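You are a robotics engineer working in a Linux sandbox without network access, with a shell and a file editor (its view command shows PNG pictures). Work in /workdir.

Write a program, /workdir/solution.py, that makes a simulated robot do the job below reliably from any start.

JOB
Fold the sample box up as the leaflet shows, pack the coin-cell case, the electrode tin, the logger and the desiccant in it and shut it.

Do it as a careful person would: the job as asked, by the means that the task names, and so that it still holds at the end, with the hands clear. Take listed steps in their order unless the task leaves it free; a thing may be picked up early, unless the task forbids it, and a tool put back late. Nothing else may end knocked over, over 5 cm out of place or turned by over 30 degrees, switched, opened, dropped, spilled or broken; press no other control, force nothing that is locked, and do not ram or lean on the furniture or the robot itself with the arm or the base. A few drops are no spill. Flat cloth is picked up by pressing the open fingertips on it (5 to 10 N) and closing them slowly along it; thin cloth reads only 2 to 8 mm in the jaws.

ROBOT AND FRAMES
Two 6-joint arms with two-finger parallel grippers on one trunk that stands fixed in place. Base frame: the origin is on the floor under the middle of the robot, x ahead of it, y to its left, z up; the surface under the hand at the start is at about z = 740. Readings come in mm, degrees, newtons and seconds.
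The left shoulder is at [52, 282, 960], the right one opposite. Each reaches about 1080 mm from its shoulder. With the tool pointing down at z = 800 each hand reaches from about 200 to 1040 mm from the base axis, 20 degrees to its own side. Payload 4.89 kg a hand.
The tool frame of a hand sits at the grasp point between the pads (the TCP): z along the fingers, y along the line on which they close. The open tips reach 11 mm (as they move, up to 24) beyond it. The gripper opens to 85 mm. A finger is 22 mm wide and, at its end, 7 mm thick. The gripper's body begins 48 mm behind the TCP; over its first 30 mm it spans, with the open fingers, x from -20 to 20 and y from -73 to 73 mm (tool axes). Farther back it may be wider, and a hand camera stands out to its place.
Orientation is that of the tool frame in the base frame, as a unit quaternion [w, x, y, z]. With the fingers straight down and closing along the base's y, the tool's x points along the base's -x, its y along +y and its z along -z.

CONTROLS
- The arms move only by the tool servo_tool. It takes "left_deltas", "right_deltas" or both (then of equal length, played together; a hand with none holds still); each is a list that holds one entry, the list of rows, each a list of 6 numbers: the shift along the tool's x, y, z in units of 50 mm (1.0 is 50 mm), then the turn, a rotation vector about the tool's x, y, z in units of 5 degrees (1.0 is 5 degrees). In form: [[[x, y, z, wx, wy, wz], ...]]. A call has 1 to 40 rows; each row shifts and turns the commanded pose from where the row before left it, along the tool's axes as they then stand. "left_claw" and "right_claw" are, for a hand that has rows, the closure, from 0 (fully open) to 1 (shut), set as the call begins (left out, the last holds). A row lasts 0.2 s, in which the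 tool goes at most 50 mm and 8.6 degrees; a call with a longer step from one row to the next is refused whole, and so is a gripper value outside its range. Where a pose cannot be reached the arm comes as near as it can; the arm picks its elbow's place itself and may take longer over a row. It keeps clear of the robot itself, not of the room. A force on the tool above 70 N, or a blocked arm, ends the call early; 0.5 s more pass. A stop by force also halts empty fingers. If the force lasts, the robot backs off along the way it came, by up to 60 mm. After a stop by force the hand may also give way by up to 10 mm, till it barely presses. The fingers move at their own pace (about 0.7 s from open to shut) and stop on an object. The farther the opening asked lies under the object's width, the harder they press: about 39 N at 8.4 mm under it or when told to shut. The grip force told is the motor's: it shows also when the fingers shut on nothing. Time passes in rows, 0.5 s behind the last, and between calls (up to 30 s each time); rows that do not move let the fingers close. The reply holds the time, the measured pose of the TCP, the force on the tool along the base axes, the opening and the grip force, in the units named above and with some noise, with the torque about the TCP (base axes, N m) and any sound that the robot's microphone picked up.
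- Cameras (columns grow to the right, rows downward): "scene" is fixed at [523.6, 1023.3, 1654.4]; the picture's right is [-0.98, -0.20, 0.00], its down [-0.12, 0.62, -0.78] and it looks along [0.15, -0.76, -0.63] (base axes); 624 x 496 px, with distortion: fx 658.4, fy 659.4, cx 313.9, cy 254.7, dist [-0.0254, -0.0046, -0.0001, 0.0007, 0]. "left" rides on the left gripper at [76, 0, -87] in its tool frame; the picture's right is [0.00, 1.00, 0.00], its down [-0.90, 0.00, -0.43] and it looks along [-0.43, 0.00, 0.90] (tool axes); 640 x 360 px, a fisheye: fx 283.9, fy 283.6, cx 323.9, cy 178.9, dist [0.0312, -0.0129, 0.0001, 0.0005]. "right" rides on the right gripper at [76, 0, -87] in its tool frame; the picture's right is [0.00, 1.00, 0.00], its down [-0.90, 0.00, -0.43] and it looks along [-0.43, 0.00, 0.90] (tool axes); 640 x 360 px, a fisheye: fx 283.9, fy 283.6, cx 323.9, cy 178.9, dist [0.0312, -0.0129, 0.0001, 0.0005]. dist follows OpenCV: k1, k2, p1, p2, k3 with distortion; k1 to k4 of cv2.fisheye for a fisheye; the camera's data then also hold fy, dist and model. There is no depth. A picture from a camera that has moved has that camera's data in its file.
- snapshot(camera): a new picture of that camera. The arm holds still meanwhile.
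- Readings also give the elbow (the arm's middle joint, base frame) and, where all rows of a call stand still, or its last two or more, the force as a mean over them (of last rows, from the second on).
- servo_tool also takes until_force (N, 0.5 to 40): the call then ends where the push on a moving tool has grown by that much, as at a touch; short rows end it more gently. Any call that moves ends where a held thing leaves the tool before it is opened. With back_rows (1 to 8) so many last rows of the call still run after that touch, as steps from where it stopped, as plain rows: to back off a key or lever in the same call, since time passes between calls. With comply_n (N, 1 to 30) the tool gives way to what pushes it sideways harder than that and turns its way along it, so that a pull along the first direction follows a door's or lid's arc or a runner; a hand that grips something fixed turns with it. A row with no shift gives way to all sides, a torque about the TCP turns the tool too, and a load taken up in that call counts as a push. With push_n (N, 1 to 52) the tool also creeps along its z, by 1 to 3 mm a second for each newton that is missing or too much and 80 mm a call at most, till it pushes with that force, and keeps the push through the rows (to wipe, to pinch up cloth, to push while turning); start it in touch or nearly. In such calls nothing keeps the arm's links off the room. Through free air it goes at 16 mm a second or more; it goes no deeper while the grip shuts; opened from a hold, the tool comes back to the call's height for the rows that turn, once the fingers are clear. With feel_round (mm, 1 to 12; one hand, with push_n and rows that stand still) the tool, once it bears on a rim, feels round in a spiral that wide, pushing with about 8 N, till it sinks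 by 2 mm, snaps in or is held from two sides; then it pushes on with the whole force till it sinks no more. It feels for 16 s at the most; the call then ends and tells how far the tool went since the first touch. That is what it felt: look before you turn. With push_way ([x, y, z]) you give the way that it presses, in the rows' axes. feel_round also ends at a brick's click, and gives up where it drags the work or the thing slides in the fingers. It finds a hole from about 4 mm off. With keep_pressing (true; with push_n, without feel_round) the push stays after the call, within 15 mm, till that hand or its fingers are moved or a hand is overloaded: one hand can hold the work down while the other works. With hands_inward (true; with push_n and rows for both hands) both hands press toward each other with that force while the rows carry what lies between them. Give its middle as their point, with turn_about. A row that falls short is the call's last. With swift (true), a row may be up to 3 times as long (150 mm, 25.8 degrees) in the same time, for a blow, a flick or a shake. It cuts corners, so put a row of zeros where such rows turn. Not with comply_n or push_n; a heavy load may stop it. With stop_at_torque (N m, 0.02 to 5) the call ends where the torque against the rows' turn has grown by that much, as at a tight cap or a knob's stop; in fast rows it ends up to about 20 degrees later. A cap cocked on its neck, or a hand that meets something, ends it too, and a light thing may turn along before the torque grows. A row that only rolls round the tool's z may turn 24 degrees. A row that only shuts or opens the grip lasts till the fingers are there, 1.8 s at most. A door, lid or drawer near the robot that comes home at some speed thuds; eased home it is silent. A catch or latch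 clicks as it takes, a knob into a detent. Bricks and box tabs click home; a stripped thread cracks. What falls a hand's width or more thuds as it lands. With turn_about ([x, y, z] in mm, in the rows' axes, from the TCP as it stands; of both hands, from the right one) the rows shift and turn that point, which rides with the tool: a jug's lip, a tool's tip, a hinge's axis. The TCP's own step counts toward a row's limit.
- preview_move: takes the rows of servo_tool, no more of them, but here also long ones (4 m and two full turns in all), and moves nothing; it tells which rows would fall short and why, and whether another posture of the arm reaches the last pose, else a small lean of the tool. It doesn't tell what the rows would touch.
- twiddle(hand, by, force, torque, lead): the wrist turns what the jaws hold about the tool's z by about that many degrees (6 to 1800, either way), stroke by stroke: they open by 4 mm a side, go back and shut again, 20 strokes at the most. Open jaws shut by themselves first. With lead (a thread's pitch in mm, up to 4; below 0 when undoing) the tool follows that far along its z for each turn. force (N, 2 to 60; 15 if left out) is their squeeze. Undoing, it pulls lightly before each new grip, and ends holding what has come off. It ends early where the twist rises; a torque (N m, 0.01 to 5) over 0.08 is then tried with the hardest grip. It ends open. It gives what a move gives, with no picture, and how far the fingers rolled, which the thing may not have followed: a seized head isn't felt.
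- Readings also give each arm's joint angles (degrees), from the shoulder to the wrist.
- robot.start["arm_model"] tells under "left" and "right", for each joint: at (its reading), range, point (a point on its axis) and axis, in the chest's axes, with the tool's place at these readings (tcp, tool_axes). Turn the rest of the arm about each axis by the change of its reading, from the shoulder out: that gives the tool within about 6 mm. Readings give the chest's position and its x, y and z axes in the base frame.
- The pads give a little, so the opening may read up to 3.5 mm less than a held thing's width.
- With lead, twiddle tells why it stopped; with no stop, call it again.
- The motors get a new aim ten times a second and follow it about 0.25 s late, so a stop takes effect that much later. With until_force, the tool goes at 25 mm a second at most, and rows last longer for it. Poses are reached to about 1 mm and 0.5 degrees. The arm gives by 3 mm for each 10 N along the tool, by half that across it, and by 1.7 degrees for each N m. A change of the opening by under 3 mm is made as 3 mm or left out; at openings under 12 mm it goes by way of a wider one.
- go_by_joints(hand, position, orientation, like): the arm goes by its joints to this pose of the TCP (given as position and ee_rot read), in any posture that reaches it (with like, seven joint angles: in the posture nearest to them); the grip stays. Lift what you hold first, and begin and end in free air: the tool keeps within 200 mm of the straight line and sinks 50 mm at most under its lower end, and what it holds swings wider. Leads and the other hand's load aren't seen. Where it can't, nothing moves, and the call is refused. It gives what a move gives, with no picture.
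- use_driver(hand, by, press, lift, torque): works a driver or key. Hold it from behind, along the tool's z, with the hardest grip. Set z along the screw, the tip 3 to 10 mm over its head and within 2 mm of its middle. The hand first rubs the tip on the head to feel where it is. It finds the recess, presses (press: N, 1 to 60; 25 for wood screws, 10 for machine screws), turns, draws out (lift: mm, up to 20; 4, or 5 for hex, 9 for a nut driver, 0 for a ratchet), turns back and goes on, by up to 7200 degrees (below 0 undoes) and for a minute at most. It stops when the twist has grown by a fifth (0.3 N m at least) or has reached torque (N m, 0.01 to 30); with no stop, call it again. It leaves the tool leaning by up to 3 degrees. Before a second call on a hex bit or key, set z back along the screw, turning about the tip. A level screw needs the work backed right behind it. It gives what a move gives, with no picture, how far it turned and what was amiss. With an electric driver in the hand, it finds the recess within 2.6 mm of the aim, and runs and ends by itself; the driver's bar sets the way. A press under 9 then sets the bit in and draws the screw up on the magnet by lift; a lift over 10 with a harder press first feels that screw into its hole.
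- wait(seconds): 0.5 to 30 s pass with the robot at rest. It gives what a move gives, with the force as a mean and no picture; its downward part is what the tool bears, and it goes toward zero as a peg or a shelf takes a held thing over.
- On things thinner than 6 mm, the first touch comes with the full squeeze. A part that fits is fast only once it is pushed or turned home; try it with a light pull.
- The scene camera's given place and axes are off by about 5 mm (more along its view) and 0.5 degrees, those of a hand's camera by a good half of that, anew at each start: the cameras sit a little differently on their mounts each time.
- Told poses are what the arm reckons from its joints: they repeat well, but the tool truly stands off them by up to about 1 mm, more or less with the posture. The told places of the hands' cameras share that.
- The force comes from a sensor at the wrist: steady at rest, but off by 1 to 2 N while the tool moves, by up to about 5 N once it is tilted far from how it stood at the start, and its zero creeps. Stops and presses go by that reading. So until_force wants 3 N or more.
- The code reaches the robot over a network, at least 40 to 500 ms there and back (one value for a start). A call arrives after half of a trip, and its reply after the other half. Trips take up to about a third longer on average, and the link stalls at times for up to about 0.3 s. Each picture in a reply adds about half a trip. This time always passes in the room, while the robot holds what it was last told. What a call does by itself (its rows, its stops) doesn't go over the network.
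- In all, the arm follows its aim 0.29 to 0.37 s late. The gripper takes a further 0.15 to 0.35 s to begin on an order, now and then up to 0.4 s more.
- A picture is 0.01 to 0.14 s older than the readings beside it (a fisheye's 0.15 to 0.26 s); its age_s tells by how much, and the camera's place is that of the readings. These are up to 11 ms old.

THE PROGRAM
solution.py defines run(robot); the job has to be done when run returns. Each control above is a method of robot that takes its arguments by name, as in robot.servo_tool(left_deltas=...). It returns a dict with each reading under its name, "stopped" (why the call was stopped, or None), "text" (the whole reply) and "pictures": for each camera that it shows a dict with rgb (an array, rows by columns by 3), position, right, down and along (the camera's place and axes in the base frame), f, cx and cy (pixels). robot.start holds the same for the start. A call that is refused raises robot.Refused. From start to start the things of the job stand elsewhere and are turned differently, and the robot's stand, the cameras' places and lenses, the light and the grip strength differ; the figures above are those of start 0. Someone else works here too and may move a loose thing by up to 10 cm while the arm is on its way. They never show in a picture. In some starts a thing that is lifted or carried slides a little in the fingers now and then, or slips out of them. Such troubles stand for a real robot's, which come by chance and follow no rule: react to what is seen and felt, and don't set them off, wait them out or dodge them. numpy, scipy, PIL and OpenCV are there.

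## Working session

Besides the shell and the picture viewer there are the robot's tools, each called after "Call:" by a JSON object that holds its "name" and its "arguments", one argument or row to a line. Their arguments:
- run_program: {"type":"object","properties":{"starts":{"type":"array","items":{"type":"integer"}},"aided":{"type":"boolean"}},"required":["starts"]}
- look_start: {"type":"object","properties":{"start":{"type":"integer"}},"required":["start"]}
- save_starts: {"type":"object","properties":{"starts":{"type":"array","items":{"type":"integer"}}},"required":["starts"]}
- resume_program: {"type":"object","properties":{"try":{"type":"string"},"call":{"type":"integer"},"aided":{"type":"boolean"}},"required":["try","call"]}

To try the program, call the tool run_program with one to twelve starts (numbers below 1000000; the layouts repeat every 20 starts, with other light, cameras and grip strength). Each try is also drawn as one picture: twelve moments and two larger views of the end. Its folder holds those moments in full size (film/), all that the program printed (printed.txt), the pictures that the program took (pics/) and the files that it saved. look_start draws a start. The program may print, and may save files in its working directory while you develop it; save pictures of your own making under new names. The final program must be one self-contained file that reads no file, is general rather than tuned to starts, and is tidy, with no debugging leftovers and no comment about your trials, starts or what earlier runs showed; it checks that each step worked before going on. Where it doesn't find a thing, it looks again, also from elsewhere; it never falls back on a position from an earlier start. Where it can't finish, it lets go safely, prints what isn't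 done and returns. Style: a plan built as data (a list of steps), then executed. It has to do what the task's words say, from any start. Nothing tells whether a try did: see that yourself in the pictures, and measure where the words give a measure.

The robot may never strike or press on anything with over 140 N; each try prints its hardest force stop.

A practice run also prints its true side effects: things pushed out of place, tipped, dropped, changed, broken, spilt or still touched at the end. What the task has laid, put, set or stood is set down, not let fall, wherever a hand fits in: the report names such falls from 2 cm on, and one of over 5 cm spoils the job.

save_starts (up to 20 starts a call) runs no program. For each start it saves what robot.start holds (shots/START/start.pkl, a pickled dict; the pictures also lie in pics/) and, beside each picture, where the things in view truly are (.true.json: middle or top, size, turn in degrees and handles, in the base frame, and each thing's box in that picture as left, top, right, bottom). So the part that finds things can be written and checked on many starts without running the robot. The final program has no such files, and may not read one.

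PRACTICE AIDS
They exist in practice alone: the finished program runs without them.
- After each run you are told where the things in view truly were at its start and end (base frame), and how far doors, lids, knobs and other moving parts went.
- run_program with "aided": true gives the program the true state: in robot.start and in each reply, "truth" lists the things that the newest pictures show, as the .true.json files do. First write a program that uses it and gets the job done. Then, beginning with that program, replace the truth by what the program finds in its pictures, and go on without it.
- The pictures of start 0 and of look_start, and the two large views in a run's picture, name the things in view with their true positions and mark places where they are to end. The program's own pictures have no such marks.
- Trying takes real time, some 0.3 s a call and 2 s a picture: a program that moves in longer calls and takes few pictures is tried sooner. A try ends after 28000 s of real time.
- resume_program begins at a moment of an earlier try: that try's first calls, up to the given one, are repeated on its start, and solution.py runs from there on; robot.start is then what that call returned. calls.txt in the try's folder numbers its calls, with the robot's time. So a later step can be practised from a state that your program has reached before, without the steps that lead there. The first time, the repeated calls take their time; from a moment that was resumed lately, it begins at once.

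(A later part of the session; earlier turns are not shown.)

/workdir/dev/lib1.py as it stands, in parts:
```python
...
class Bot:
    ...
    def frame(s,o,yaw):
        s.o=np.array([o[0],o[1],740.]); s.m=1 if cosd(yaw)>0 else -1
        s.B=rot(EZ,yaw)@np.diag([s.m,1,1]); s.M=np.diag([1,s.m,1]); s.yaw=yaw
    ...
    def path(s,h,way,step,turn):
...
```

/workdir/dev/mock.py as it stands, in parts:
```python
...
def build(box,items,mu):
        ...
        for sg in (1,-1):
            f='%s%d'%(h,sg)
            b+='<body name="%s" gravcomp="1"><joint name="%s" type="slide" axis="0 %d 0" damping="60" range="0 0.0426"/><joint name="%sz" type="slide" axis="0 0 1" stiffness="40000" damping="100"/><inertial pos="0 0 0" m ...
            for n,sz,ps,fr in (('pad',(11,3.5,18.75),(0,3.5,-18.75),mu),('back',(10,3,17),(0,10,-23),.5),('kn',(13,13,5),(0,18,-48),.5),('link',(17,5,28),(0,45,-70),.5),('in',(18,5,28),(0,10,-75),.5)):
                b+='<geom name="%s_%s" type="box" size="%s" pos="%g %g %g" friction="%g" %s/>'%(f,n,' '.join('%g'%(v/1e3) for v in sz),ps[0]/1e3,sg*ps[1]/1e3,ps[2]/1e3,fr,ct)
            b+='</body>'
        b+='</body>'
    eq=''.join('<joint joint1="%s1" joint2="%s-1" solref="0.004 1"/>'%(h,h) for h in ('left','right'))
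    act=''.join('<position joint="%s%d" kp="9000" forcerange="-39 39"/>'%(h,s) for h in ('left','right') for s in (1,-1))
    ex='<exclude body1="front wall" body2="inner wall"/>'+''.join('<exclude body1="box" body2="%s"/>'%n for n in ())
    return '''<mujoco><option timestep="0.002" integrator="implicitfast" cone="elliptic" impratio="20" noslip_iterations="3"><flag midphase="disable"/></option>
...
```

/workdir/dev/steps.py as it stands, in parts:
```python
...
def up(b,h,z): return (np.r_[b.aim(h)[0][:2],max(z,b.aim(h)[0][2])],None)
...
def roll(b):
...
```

View /workdir/pics/a.png

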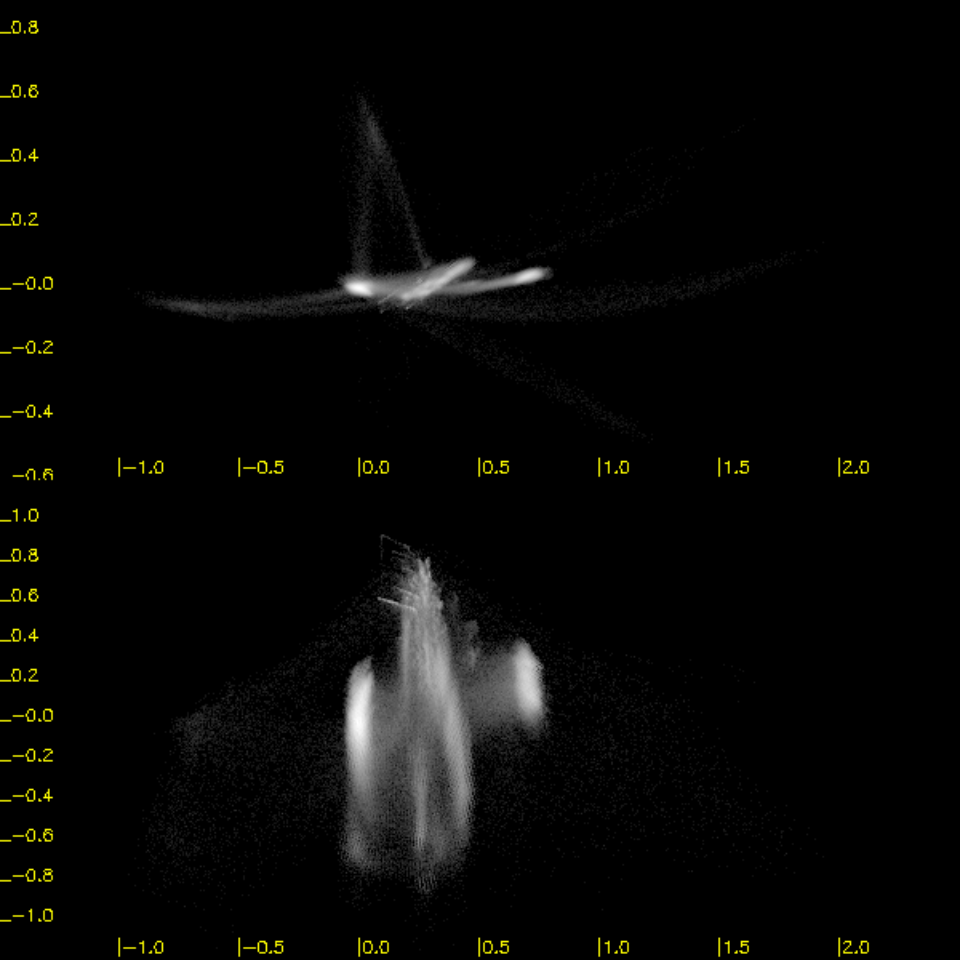

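```bash
mkdir -p /workdir/src; cd /workdir/src; cat > a_base.py <<'EOF'
"""Folds the sample box as its leaflet shows, packs the four things and shuts the lid.

All work is laid out in the box's frame: the origin lies on the bench under the middle of the base, Y points to the
lid, X away from the robot and Z up. The hand at the lid's end is the back hand, the other one the front hand.
Lengths are in mm, angles in degrees, forces in N.
"""
from collections import namedtuple

import cv2
import numpy as np
from scipy.ndimage import map_coordinates
from scipy.optimize import least_squares
from scipy.spatial.transform import Rotation

BENCH_Z = 740.0
CARD = 2.8
EX, EY, EZ = np.eye(3)
HANDS = ("left", "right")


class Trouble(Exception):
    """A step did not go as it should."""


def sin(a):
    return np.sin(np.radians(a))


def cos(a):
    return np.cos(np.radians(a))


def vec(*v):
    return np.array(v, float)


def turn(axis, angle):
    return Rotation.from_rotvec(np.radians(angle) * np.asarray(axis, float)).as_matrix()


def turn_between(a, b):
    return np.degrees(Rotation.from_matrix(a.T @ b).as_rotvec())


def wrap(angle, period=360):
    return (angle + period / 2) % period - period / 2


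# ---------------------------------------------------------------- the box

Panel = namedtuple("Panel", "parent pivot axis outline")


def rectangle(x0, x1, y0, y1):
    return [(x0, y0), (x1, y0), (x1, y1), (x0, y1)]


def cutting_pattern():
    """The panels of the blank, each with its crease and its outline as it lies flat."""
    panels = {
        "base": Panel(None, (0, 0), EX, rectangle(-84, 84, -89, 89)),
        "front wall": Panel("base", (0, -89), -EX, rectangle(-84, 84, -140, -89)),
        "wall top": Panel("front wall", (0, -140), -EX, rectangle(-81, 81, -146.7, -140)),
        "inner wall": Panel("wall top", (0, -146.7), -EX, [(-81, -146.7), (81, -146.7), (78, -195), (-78, -195)]),
        "back wall": Panel("base", (0, 89), EX, rectangle(-84, 84, 89, 140.3)),
        "lid": Panel("back wall", (0, 140.3), EX, rectangle(-79.6, 79.6, 140.3, 308.2)),
        "flap": Panel("lid", (0, 308.2), EX, [(-74, 308.2), (74, 308.2), (63, 351), (-63, 351)]),
    }
    ear = [(87.5, 85.8), (133, 85.8), (133, 126), (123, 144.5), (87.5, 144.5)]
    wing = [(79.6, 148), (92, 153), (104, 164), (114, 179), (121.5, 194), (121.5, 286), (79.6, 302.5)]
    for side, s in SIDES.items():
        panels[f"{side} side"] = Panel("base", (84 * s, 0), -EY * s, rectangle(84 * s, 135 * s, -85.8, 85.8))
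        panels[f"{side} wing"] = Panel("lid", (79.6 * s, 0), -EY * s, [(x * s, y) for x, y in wing])
        for end, e in ENDS.items():
            outline = [(x * s, y * e) for x, y in ear]
            panels[f"{side} {end} ear"] = Panel(f"{side} side", (0, 85.8 * e), EX * e, outline)
    return panels


SIDES = {"far": 1, "near": -1}
ENDS = {"back": 1, "front": -1}
PANELS = cutting_pattern()


class Box:
    """Where the box stands on the bench and how far each crease is folded."""

    def __init__(self, x, y, yaw, angles=None, mirror=None):
        self.pose = vec(x, y, yaw)
        self.angles = dict(angles or dict.fromkeys(PANELS, 0.0))
        self.mirror = mirror or (1 if cos(yaw) > 0 else -1)
        self.origin = vec(x, y, BENCH_Z)
        self.axes = turn(EZ, yaw) * [self.mirror, 1, 1]

    def changed(self, pose=None, angles=()):
        return Box(*(self.pose if pose is None else pose), {**self.angles, **dict(angles)}, self.mirror)

    def world(self, points):
        return self.origin + np.asarray(points, float) @ self.axes.T

    def local(self, points):
        return (np.asarray(points, float) - self.origin) @ self.axes

    def frames(self):
        """For each panel, the axes and the shift that take it from the flat pattern into the base frame."""
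        frames = {None: (self.axes, self.origin + EZ * CARD / 2)}
        for name, panel in PANELS.items():
            axes, shift = frames[panel.parent]
            fold, pivot = turn(panel.axis, self.angles[name]), vec(*panel.pivot, 0)
            frames[name] = (axes @ fold, shift + axes @ (pivot - fold @ pivot))
        return frames
EOF
cat > b_vision.py <<'EOF'


# ---------------------------------------------------------------- seeing

# Warmth is log(red / blue) above the bench's: it tells the surfaces apart whatever the shading.
BENCH, WHITE, BROWN = 0.0, 0.25, 0.7


class View:
    """A hand camera's picture, as colour measures that are NaN where the bench is hidden by something dark."""

    def __init__(self, hand, picture, gap, references):
        self.hand, self.picture = hand, picture
        self.mount(np.zeros(6))
        red, green, blue = np.log(cv2.GaussianBlur(picture["rgb"].astype(np.float32), (0, 0), 0.6) + 4).T
        measures = np.stack([red - blue, green - (red + blue) / 2, (red + green + blue) / 3]).transpose(0, 2, 1)
        clear = ~self.fingers(gap)
        if hand not in references:
            references[hand] = self.bench_colour(measures[:, clear & (measures[2] > 3.9)])
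        measures -= references[hand][:, None, None]
        dark = (measures[2] < -0.85) & (np.abs(measures[0] - WHITE) < 0.4) & (measures[1] < 0.2)
        dark = cv2.dilate(cv2.morphologyEx(dark.astype(np.uint8), cv2.MORPH_OPEN, np.ones((3, 3))), np.ones((3, 3)))
        self.dark = clear & (dark > 0)
        measures[:, ~clear | self.dark] = np.nan
        self.warmth, self.green, self.light = measures

    @staticmethod
    def bench_colour(pixels):
        """The bench is the coolest colour that covers a good part of the picture."""
        counts, edges = np.histogram(pixels[0], 60, (-0.9, 0.6))
        counts = np.convolve(counts, np.ones(3), "same")
        first = np.argmax(counts > 0.35 * counts.max())
        peak = edges[first + counts[first:first + 5].argmax()]
        return np.median(pixels[:, np.abs(pixels[0] - peak) < 0.07], axis=1)

    def mount(self, error):
        """Corrects the camera's told place by a shift and a turn in its own axes."""
        told = np.array([self.picture[k] for k in ("right", "down", "along")], float).T
        told = Rotation.from_matrix(told).as_matrix()
        self.place = self.picture["position"] + told @ error[:3]
        self.axes = told @ Rotation.from_rotvec(np.radians(error[3:])).as_matrix()

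    def fingers(self, gap):
        """The pixels covered by this hand's own fingers."""
        mask = np.zeros(self.picture["rgb"].shape[:2], np.uint8)
        tip = TIP - tips_drawn_back(gap)
        right, down, along = EY, vec(-0.903, 0, -0.43), vec(-0.43, 0, 0.903)
        for s in (1, -1):
            levels = [(tip + 2, gap / 2 - 2, gap / 2 + 10), (tip - 16, gap / 2 - 2, gap / 2 + 18),
                      (tip - 37, gap / 2 - 2, gap / 2 + 32), (-52, 0, 72)]
            for pair in zip(levels, levels[1:]):
                corners = np.array([(x, s * y, z) for z, *ys in pair for y in ys for x in (-20, 15 - 0.1 * z)])
                seen = (corners - (76, 0, -87)) @ np.array([right, down, along]).T
                cv2.fillConvexPoly(mask, cv2.convexHull(self.lens(seen).astype(np.int32)), 1)
        return mask > 0

    def spread(self, angle):
        return angle * np.polyval([*self.picture["dist"][::-1], 1], angle ** 2)

    def lens(self, seen):
        p = self.picture
        radius = np.hypot(seen[..., 0], seen[..., 1]) + 1e-9
        scale = self.spread(np.minimum(np.arctan2(radius, seen[..., 2]), 1.5)) / radius
        return seen[..., :2] * scale[..., None] * (p["f"], p["fy"]) + (p["cx"], p["cy"])

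    def project(self, points):
        return self.lens((points - self.place) @ self.axes)

    def rays(self, pixels):
        p = self.picture
        flat = (pixels - vec(p["cx"], p["cy"])) / (p["f"], p["fy"])
        radius = np.linalg.norm(flat, axis=-1, keepdims=True) + 1e-9
        angles = np.linspace(0, 1.5, 600)
        angle = np.interp(radius, self.spread(angles), angles)
        return np.concatenate([flat / radius * np.sin(angle), np.cos(angle)], -1) @ self.axes.T

    def on_plane(self, pixels, height):
        rays = self.rays(pixels)
        return (self.place + rays * (BENCH_Z + height - self.place[2]) / rays[..., 2:])[..., :2]

    def read(self, pixels, image=None, order=1):
        image = self.warmth if image is None else image.astype(np.float32)
        return map_coordinates(image, [pixels[..., 1], pixels[..., 0]], order=order, cval=np.nan)


class Slab:
    """A panel as a solid: its bounding planes with their colours, and marks along the rims of both faces."""

    def __init__(self, name):
        corners = np.array([(*c, 0) for c in PANELS[name].outline], float)
        creases = [p for n, p in PANELS.items() if p.parent and name in (n, p.parent)]
        planes, marks = [(*EZ, CARD / 2, BROWN), (*-EZ, CARD / 2, WHITE)], []
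        for a, b in zip(corners, np.roll(corners, -1, 0)):
            length = np.linalg.norm(b - a)
            way = (b - a) / length
            out = np.cross(way, EZ) * np.sign(np.cross(way, EZ) @ (a - corners.mean(0)))
            creased = any(np.abs(np.cross([a, b] - vec(*p.pivot, 0), p.axis)).max() < 0.1 for p in creases)
            planes.append((*out, out @ a, WHITE if creased else BROWN))
            marks += [(*(a + way * u + EZ * z), *way) for u in np.arange(3, length - 2, 5) for z in (CARD / 2, -CARD / 2)]
        planes, marks = np.array(planes), np.array(marks)
        self.normals, self.offsets, self.colours = planes[:, :3], planes[:, 3], planes[:, 4]
        self.marks, self.ways = marks[:, :3], marks[:, 3:]
        self.middle = corners.mean(0)
        self.radius = np.linalg.norm(corners - self.middle, axis=1).max() + CARD


SLABS = {name: Slab(name) for name in PANELS}


def render(view, box, rays):
    """The warmth and the distance that the box's model shows along these rays."""
    colour, depth = np.full(len(rays), BENCH), np.full(len(rays), np.inf)
    frames = box.frames()
    for name, slab in SLABS.items():
        axes, shift = frames[name]
        eye = (view.place - shift) @ axes
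        sight = axes @ (slab.middle - eye)
        near = np.nonzero(sight @ sight - (rays @ sight) ** 2 < slab.radius ** 2)[0]
        slope = rays[near] @ (axes @ slab.normals.T) + 1e-12
        reach = (slab.offsets - slab.normals @ eye) / slope
        entry = np.where(slope < 0, reach, 0)
        hit = (entry.max(1) < np.where(slope > 0, reach, np.inf).min(1)) & (entry.max(1) < depth[near])
        depth[near[hit]], colour[near[hit]] = entry[hit].max(1), slab.colours[entry[hit].argmax(1)]
    return colour, depth


class Edges:
    """The model's colour edges that a view shows, each matched with the nearest such edge in the picture."""

    def __init__(self, view, box, reach):
        frames = box.frames()
        self.view = view
        self.owner = np.concatenate([np.full(len(s.marks), i) for i, s in enumerate(SLABS.values())])
        self.marks = np.concatenate([s.marks for s in SLABS.values()])
        points = self.points(frames)
        pixels = view.project(points)
        along = view.project(points + np.concatenate([s.ways @ frames[n][0].T for n, s in SLABS.items()])) - pixels
        across = along[:, ::-1] * (1, -1) / (np.linalg.norm(along, axis=1, keepdims=True) + 1e-9)
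        probes = pixels[:, None] + across[:, None] * vec(-2.5, -0.2, 0.2, 2.5)[:, None]
        colour, depth = (a.reshape(-1, 4) for a in render(view, box, view.rays(probes).reshape(-1, 3)))
        keep = (colour[:, 0] == colour[:, 1]) & (colour[:, 1] != colour[:, 2]) & (colour[:, 2] == colour[:, 3])
        keep &= np.abs(depth[:, 1:3].min(1) - np.linalg.norm(points - view.place, axis=1)) < 3
        keep &= np.isfinite(view.read(probes)).all(1)
        pixels, across, before, after = pixels[keep], across[keep], colour[keep, :1], colour[keep, 3:]

        steps = np.arange(-reach - 3, reach + 4)
        rise = (view.read(pixels[:, None] + across[:, None] * steps[:, None]) - before) / (after - before)
        windows = np.lib.stride_tricks.sliding_window_view(np.nan_to_num(rise, nan=9), 7, axis=1)
        misfit = np.abs(windows - (0, 0, 0.15, 0.5, 0.85, 1, 1)).mean(2)
        best = (misfit + 0.01 * np.abs(steps[3:-3])).argmin(1)
        window = windows[np.arange(len(best)), best]
        low, high = window[:, :2].mean(1), window[:, 5:].mean(1)
        found = (misfit[np.arange(len(best)), best] < 0.35) & (high - low > 0.4)
        offset = steps[3:-3][best] + 1.5 - (window[:, 2:5].sum(1) - 3 * low) / np.maximum(high - low, 0.4)

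        self.expected = int(keep.sum())
        self.owner, self.marks, self.across = self.owner[keep][found], self.marks[keep][found], across[found]
        self.targets = (pixels + across * offset[:, None])[found]

    def points(self, frames):
        axes, shifts = (np.array([frames[name][i] for name in SLABS])[self.owner] for i in (0, 1))
        return np.einsum("nij,nj->ni", axes, self.marks) + shifts

    def errors(self, frames):
        return ((self.view.project(self.points(frames)) - self.targets) * self.across).sum(1)


def fit_box(views, box, creases=(), mounts=None, reaches=(10, 5, 3)):
    """Fits the box's place, these creases and, if given, the cameras' mounts to the edges in the views.

    Gives the box and the share of its edges that were found where they belong.
    """
    start = np.r_[box.pose, [box.angles[c] for c in creases], np.zeros(12 if mounts else 0)]
    slack = np.r_[30, 30, 10, [15] * len(creases), [1.5, 1.5, 1.5, 0.15, 0.15, 0.15] * (2 if mounts else 0)]

    def model(values):
        if mounts:
            mounts.update(zip(HANDS, values[-12:].reshape(2, 6)))
            for view in views:
                view.mount(mounts[view.hand])
        return box.changed(values[:3], zip(creases, values[3:]))

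    def errors(values, soft):
        frames = model(values).frames()
        raw = np.concatenate([e.errors(frames) for e in edges])
        return np.r_[np.sign(raw) * soft * np.sqrt(np.log1p((raw / soft) ** 2)), (values - start) / slack]

    values = start
    for reach in reaches:
        edges = [Edges(view, model(values), reach) for view in views]
        values = least_squares(errors, values, args=(reach / 5,), x_scale=slack, max_nfev=12, ftol=1e-4).x
    frames = model(values).frames()
    close = sum((np.abs(e.errors(frames)) < 1.5).sum() for e in edges)
    return model(values), close / max(40, sum(e.expected for e in edges))


def pixel_grid(view, stride):
    rows, columns = np.nonzero(np.isfinite(view.warmth[::stride, ::stride]))
    return np.c_[columns, rows] * stride, view.warmth[rows * stride, columns * stride]


def mismatch(seen, drawn):
    return np.minimum(np.abs(seen - drawn), 0.25)


def best_match(views, boxes):
    """Of several states of the box, the one whose colours match the views best."""
    costs = np.zeros(len(boxes))
    for view in views:
        pixels, seen = pixel_grid(view, 3)
        rays = view.rays(pixels)
        costs += [mismatch(seen, render(view, box, rays)[0]).sum() for box in boxes]
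    return boxes[int(costs.argmin())]


def search_box(views, box, span, turns):
    """Tries the box at all places within the span and at these turns, for the best match of its colours."""
    samples = []
    for view in views:
        rays = view.rays(pixel_grid(view, 6)[0])
        colour, depth = render(view, box, rays)
        hit = np.nonzero(np.isfinite(depth))[0]
        hit = hit[::len(hit) // 250 + 1]
        samples.append((box.local(view.place + rays[hit] * depth[hit, None]), colour[hit]))
    for step, angles in ((span / 10, turns), (span / 40, np.arange(-4, 4.1, 1))):
        offsets = np.arange(-10, 11) * step
        shifts = np.array([(x, y, 0) for x in offsets for y in offsets])
        gains = np.zeros((len(angles), len(shifts)))
        for i, angle in enumerate(angles):
            for view, (points, colour) in zip(views, samples):
                placed = box.changed(box.pose + EZ * angle).world(points) + shifts[:, None]
                seen = view.read(view.project(placed), order=0)
                gains[i] += np.nansum(0.17 - mismatch(seen, colour), axis=1)
        i, j = np.unravel_index(gains.argmax(), gains.shape)
        box = box.changed(box.pose + shifts[j] + EZ * angles[i])
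    return box
EOF
cat > /workdir/dev/vt.py <<'EOF'
import json,pickle,time,sys,glob
from PIL import Image
src=''.join(open('/workdir/src/'+f).read() for f in ('a_base.py','b_vision.py'))
exec(compile(src,'src','exec'))
TIP=23.8
def tips_drawn_back(g): return TIP-np.interp(g,[0,15,30,42,55,70,85],[23.8,23.8,23.2,22,20,16.3,11])
np.set_printoptions(suppress=True,precision=2,linewidth=200)
def loadpic(path):
    p=json.load(open(path[:-4]+'.json')); p['rgb']=np.array(Image.open(path).convert('RGB')); return p
def draw(view,box,scale=2):
    im=cv2.resize(view.picture['rgb'],None,fx=scale,fy=scale,interpolation=cv2.INTER_CUBIC)
    bad=cv2.resize(np.isnan(view.warmth).astype(np.uint8),None,fx=scale,fy=scale)>0
    im[bad]=im[bad]//2+np.array([60,0,60],np.uint8)
    e=Edges(view,box,4); fr=box.frames(); px=view.project(e.points(fr)); er=e.errors(fr)
    for p,r,a in zip(px,er,e.across):
        q=(p+.5)*scale-.5; t=q-a*r*scale*5
        cv2.line(im,tuple((q*16).astype(int)),tuple((t*16).astype(int)),(255,0,0),1,cv2.LINE_AA,4); cv2.circle(im,tuple((q*16).astype(int)),12,(0,255,0),-1,8,4)
    return im
def save(ims,n=1,path='/workdir/pics/a.png'):
    ims=list(ims)+[ims[0]*0]*(-len(ims)%n)
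    cv2.imwrite(path,np.vstack([np.hstack(ims[i:i+n]) for i in range(0,len(ims),n)])[...,::-1])
EOF
cd /workdir/dev; cat > v3.py <<'EOF'
exec(open('vt.py').read())
P=json.load(open('trueposes.json'))
for k in range(0,20):
    st=pickle.load(open('../shots/%d/start.pkl'%k,'rb')); refs={}
    vs=[View(h,st['pictures'][h],85,refs) for h in HANDS]
    t=time.time(); b=Box(*(P[k]+vec(40,-60,0)))
    b=search_box(vs,b,150,np.arange(-180,180,8)); t1=time.time()-t; c=b.pose-P[k]
    m={h:np.zeros(6) for h in HANDS}
    b,q=fit_box(vs,b,mounts=m)
    print(k,c,b.pose-P[k],round(q,2),m['left'],m['right'],round(t1,1),round(time.time()-t,1))
    if k==3: save([draw(v,b) for v in vs])
EOF
python3 v3.py
```

```text
0 [ 2.5  -3.75 -1.  ] [-2.58 -0.66 -0.11] 0.92 [-2.16  0.44  1.22 -0.09 -0.01  0.16] [ 2.15 -2.31  2.73  0.08  0.1  -0.21] 1.1 1.3
1 [-5.    3.75  0.  ] [-0.99  0.83  0.13] 0.96 [-1.28 -0.63 -2.22  0.11 -0.21 -0.08] [ 1.29  0.94  1.54 -0.08 -0.14  0.03] 1.3 1.5
2 [-1.25 -3.75  0.  ] [-2.16 -2.72  0.08] 0.97 [-0.   -0.95  2.23  0.09  0.06 -0.12] [ 0.    0.54 -1.37 -0.07 -0.09  0.09] 1.1 1.3
3 [ 2.5 -0.  -2. ] [ 1.29  1.47 -0.17] 0.93 [-0.79  0.13  0.4   0.11 -0.06 -0.32] [ 0.79 -0.78  0.98  0.01  0.02  0.27] 1.1 1.3
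4 [ 2.5  -3.75  0.  ] [-1.14 -2.91 -0.17] 0.86 [-0.27 -1.59  2.78  0.11  0.05 -0.26] [ 0.26 -0.06  0.7   0.03 -0.11  0.26] 1.1 1.3
5 [ 2.5  -3.75 -1.  ] [-1.14 -1.39  0.09] 0.98 [ 0.02 -0.7  -0.02  0.04 -0.02  0.19] [-0.03  0.88 -0.32 -0.16  0.19 -0.05] 1.0 1.2
6 [ 6.25  7.5  -3.  ] [-2.81 -0.8  -0.36] 0.98 [-0.87 -0.61 -1.8  -0.02 -0.22 -0.07] [ 0.89 -0.72  4.65  0.06 -0.1   0.07] 0.9 1.1
7 [2.5 0.  0. ] [-1.46  2.04  0.09] 0.82 [-3.92 -1.25  2.15  0.09 -0.12  0.06] [ 3.92 -0.93  2.45 -0.02  0.2   0.05] 1.0 1.2
8 [-1.25  0.    0.  ] [-1.54 -0.9   0.16] 0.94 [ 1.35 -1.98  1.62  0.09  0.16  0.03] [-1.35  0.67  1.11  0.04 -0.15  0.15] 1.0 1.2
9 [ 2.5 -7.5  0. ] [-1.31 -3.6   0.11] 0.97 [-1.6  -2.71  2.95  0.19 -0.07  0.11] [ 1.6  -0.37  3.54  0.04  0.   -0.02] 1.2 1.4
10 [-102.5    86.25 -171.  ] [-107.15   98.97 -175.94] 0.3 [ 0.37  0.42 -0.24 -0.07 -0.03 -0.03] [-0.4  -1.2   1.9   0.12 -0.2  -0.1 ] 1.3 1.7
11 [ 2.5  -3.75 -1.  ] [-1.18 -1.93 -0.13] 0.8 [-2.36 -0.47  1.2   0.    0.14 -0.18] [ 2.36 -1.1   2.1   0.07  0.06  0.21] 1.2 1.4
12 [-1.25 -0.   -0.  ] [ 1.25 -1.32  0.01] 0.92 [ 1.22 -0.2  -3.95  0.16 -0.08  0.02] [-1.22  1.94  0.3  -0.11 -0.04  0.11] 1.0 1.2
13 [2.5 0.  0. ] [-1.73  0.83 -0.34] 0.97 [-1.36 -0.34  2.06  0.01  0.15 -0.04] [ 1.36  0.19 -1.75 -0.06  0.06  0.08] 1.2 1.4
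14 [2.5  3.75 0.  ] [ 0.48 -2.11  0.31] 0.93 [ 0.16  0.58 -3.02 -0.05 -0.08  0.05] [-0.15  0.56  0.65 -0.11 -0.27 -0.14] 1.1 1.3
15 [ 6.25 -3.75  1.  ] [-0.29 -2.67  0.02] 0.9 [-0.85 -1.07  4.78  0.03 -0.05  0.11] [ 0.85  0.16 -2.84  0.11  0.13 -0.14] 1.1 1.3
16 [ 10.   -11.25  -3.  ] [-0.03 -0.09 -0.04] 0.95 [ 0.28 -3.34  0.04  0.11  0.09  0.23] [-0.31  3.91 -1.17 -0.38  0.01  0.17] 1.1 1.3
17 [  6.25 -18.75  -3.  ] [ 2.34 -3.6  -0.06] 0.94 [-0.94  0.2  -1.05 -0.02 -0.09 -0.  ] [0.9  0.29 0.05 0.08 0.19 0.09] 1.1 1.3
18 [-1.25  0.    0.  ] [-2.3  -1.37  0.1 ] 0.98 [-1.18 -0.09  2.07 -0.1  -0.09  0.07] [ 1.18 -2.04  2.42 -0.07 -0.23 -0.3 ] 1.2 1.5
19 [ 2.5 -7.5  0. ] [ 1.74 -1.98  0.1 ] 0.99 [-0.17 -0.86 -1.09  0.07 -0.03  0.02] [ 0.15  1.51 -0.27 -0.17  0.11  0.15] 1.0 1.2
```

View /workdir/pics/a.png

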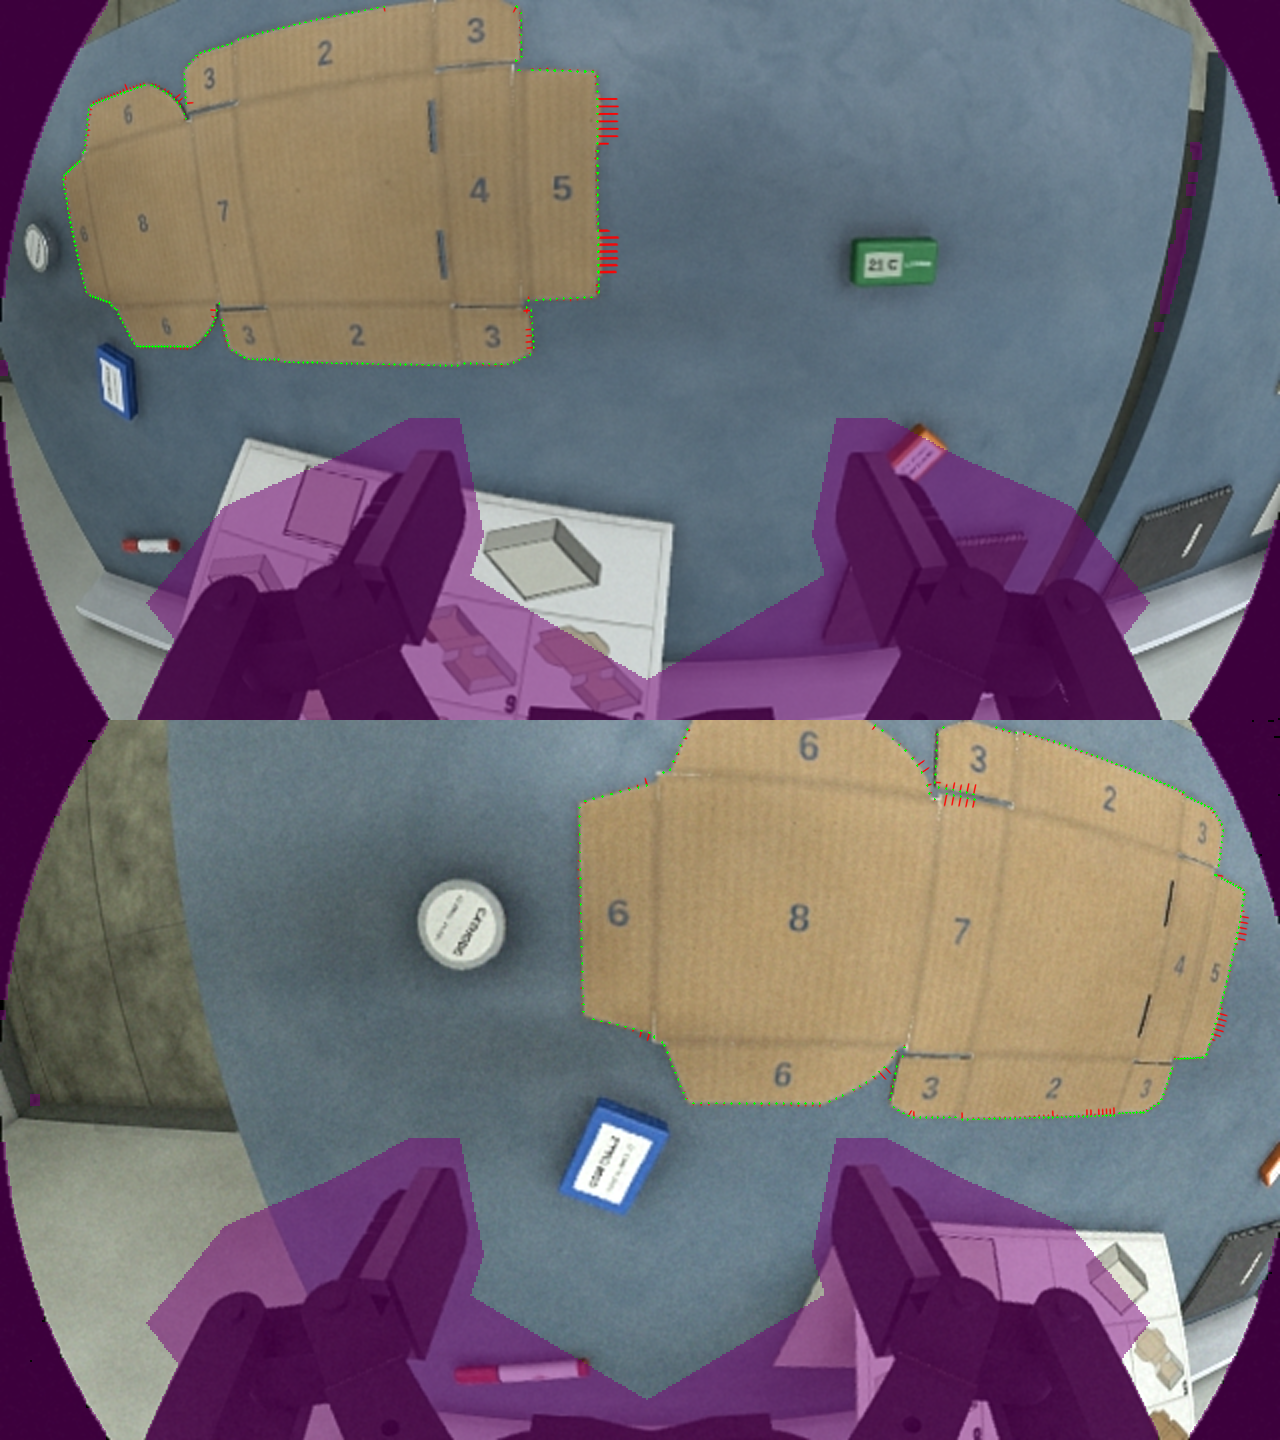

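```bash
cd /workdir; ls; ls dev src; cat src/a_base.py
```

```text
dev
pics
runs
shots
solution.py
src
start0
dev:
L.py
cam.py
geo.py
lib0.py
lib1.py
mock.py
poses.py
pr.sh
runmock.py
steps.py
steps2.py
steps3.py
t1.py
t10.py
t11.py
t12.py
t13.py
t14.py
t15.py
t2.py
t3.py
t4.py
t5.py
t6.py
t7.py
t8.py
t9.py
trueposes.json
v1.py
v2.py
v3.py
vt.py

src:
a_base.py
b_vision.py
"""Folds the sample box as its leaflet shows, packs the four things and shuts the lid.

All work is laid out in the box's frame: the origin lies on the bench under the middle of the base, Y points to the
lid, X away from the robot and Z up. The hand at the lid's end is the back hand, the other one the front hand.
Lengths are in mm, angles in degrees, forces in N.
"""
from collections import namedtuple

import cv2
import numpy as np
from scipy.ndimage import map_coordinates
from scipy.optimize import least_squares
from scipy.spatial.transform import Rotation

BENCH_Z = 740.0
CARD = 2.8
EX, EY, EZ = np.eye(3)
HANDS = ("left", "right")


class Trouble(Exception):
    """A step did not go as it should."""


def sin(a):
    return np.sin(np.radians(a))


def cos(a):
    return np.cos(np.radians(a))


def vec(*v):
    return np.array(v, float)


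def turn(axis, angle):
    return Rotation.from_rotvec(np.radians(angle) * np.asarray(axis, float)).as_matrix()


def turn_between(a, b):
    return np.degrees(Rotation.from_matrix(a.T @ b).as_rotvec())


def wrap(angle, period=360):
    return (angle + period / 2) % period - period / 2


# ---------------------------------------------------------------- the box

Panel = namedtuple("Panel", "parent pivot axis outline")


def rectangle(x0, x1, y0, y1):
    return [(x0, y0), (x1, y0), (x1, y1), (x0, y1)]


def cutting_pattern():
    """The panels of the blank, each with its crease and its outline as it lies flat."""
    panels = {
        "base": Panel(None, (0, 0), EX, rectangle(-84, 84, -89, 89)),
        "front wall": Panel("base", (0, -89), -EX, rectangle(-84, 84, -140, -89)),
        "wall top": Panel("front wall", (0, -140), -EX, rectangle(-81, 81, -146.7, -140)),
        "inner wall": Panel("wall top", (0, -146.7), -EX, [(-81, -146.7), (81, -146.7), (78, -195), (-78, -195)]),
        "back wall": Panel("base", (0, 89), EX, rectangle(-84, 84, 89, 140.3)),
        "lid": Panel("back wall", (0, 140.3), EX, rectangle(-79.6, 79.6, 140.3, 308.2)),
        "flap": Panel("lid", (0, 308.2), EX, [(-74, 308.2), (74, 308.2), (63, 351), (-63, 351)]),
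    }
    ear = [(87.5, 85.8), (133, 85.8), (133, 126), (123, 144.5), (87.5, 144.5)]
    wing = [(79.6, 148), (92, 153), (104, 164), (114, 179), (121.5, 194), (121.5, 286), (79.6, 302.5)]
    for side, s in SIDES.items():
        panels[f"{side} side"] = Panel("base", (84 * s, 0), -EY * s, rectangle(84 * s, 135 * s, -85.8, 85.8))
        panels[f"{side} wing"] = Panel("lid", (79.6 * s, 0), -EY * s, [(x * s, y) for x, y in wing])
        for end, e in ENDS.items():
            outline = [(x * s, y * e) for x, y in ear]
            panels[f"{side} {end} ear"] = Panel(f"{side} side", (0, 85.8 * e), EX * e, outline)
    return panels


SIDES = {"far": 1, "near": -1}
ENDS = {"back": 1, "front": -1}
PANELS = cutting_pattern()


class Box:
    """Where the box stands on the bench and how far each crease is folded."""

    def __init__(self, x, y, yaw, angles=None, mirror=None):
        self.pose = vec(x, y, yaw)
        self.angles = dict(angles or dict.fromkeys(PANELS, 0.0))
        self.mirror = mirror or (1 if cos(yaw) > 0 else -1)
        self.origin = vec(x, y, BENCH_Z)
        self.axes = turn(EZ, yaw) * [self.mirror, 1, 1]

    def changed(self, pose=None, angles=()):
        return Box(*(self.pose if pose is None else pose), {**self.angles, **dict(angles)}, self.mirror)

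    def world(self, points):
        return self.origin + np.asarray(points, float) @ self.axes.T

    def local(self, points):
        return (np.asarray(points, float) - self.origin) @ self.axes

    def frames(self):
        """For each panel, the axes and the shift that take it from the flat pattern into the base frame."""
        frames = {None: (self.axes, self.origin + EZ * CARD / 2)}
        for name, panel in PANELS.items():
            axes, shift = frames[panel.parent]
            fold, pivot = turn(panel.axis, self.angles[name]), vec(*panel.pivot, 0)
            frames[name] = (axes @ fold, shift + axes @ (pivot - fold @ pivot))
        return frames
```

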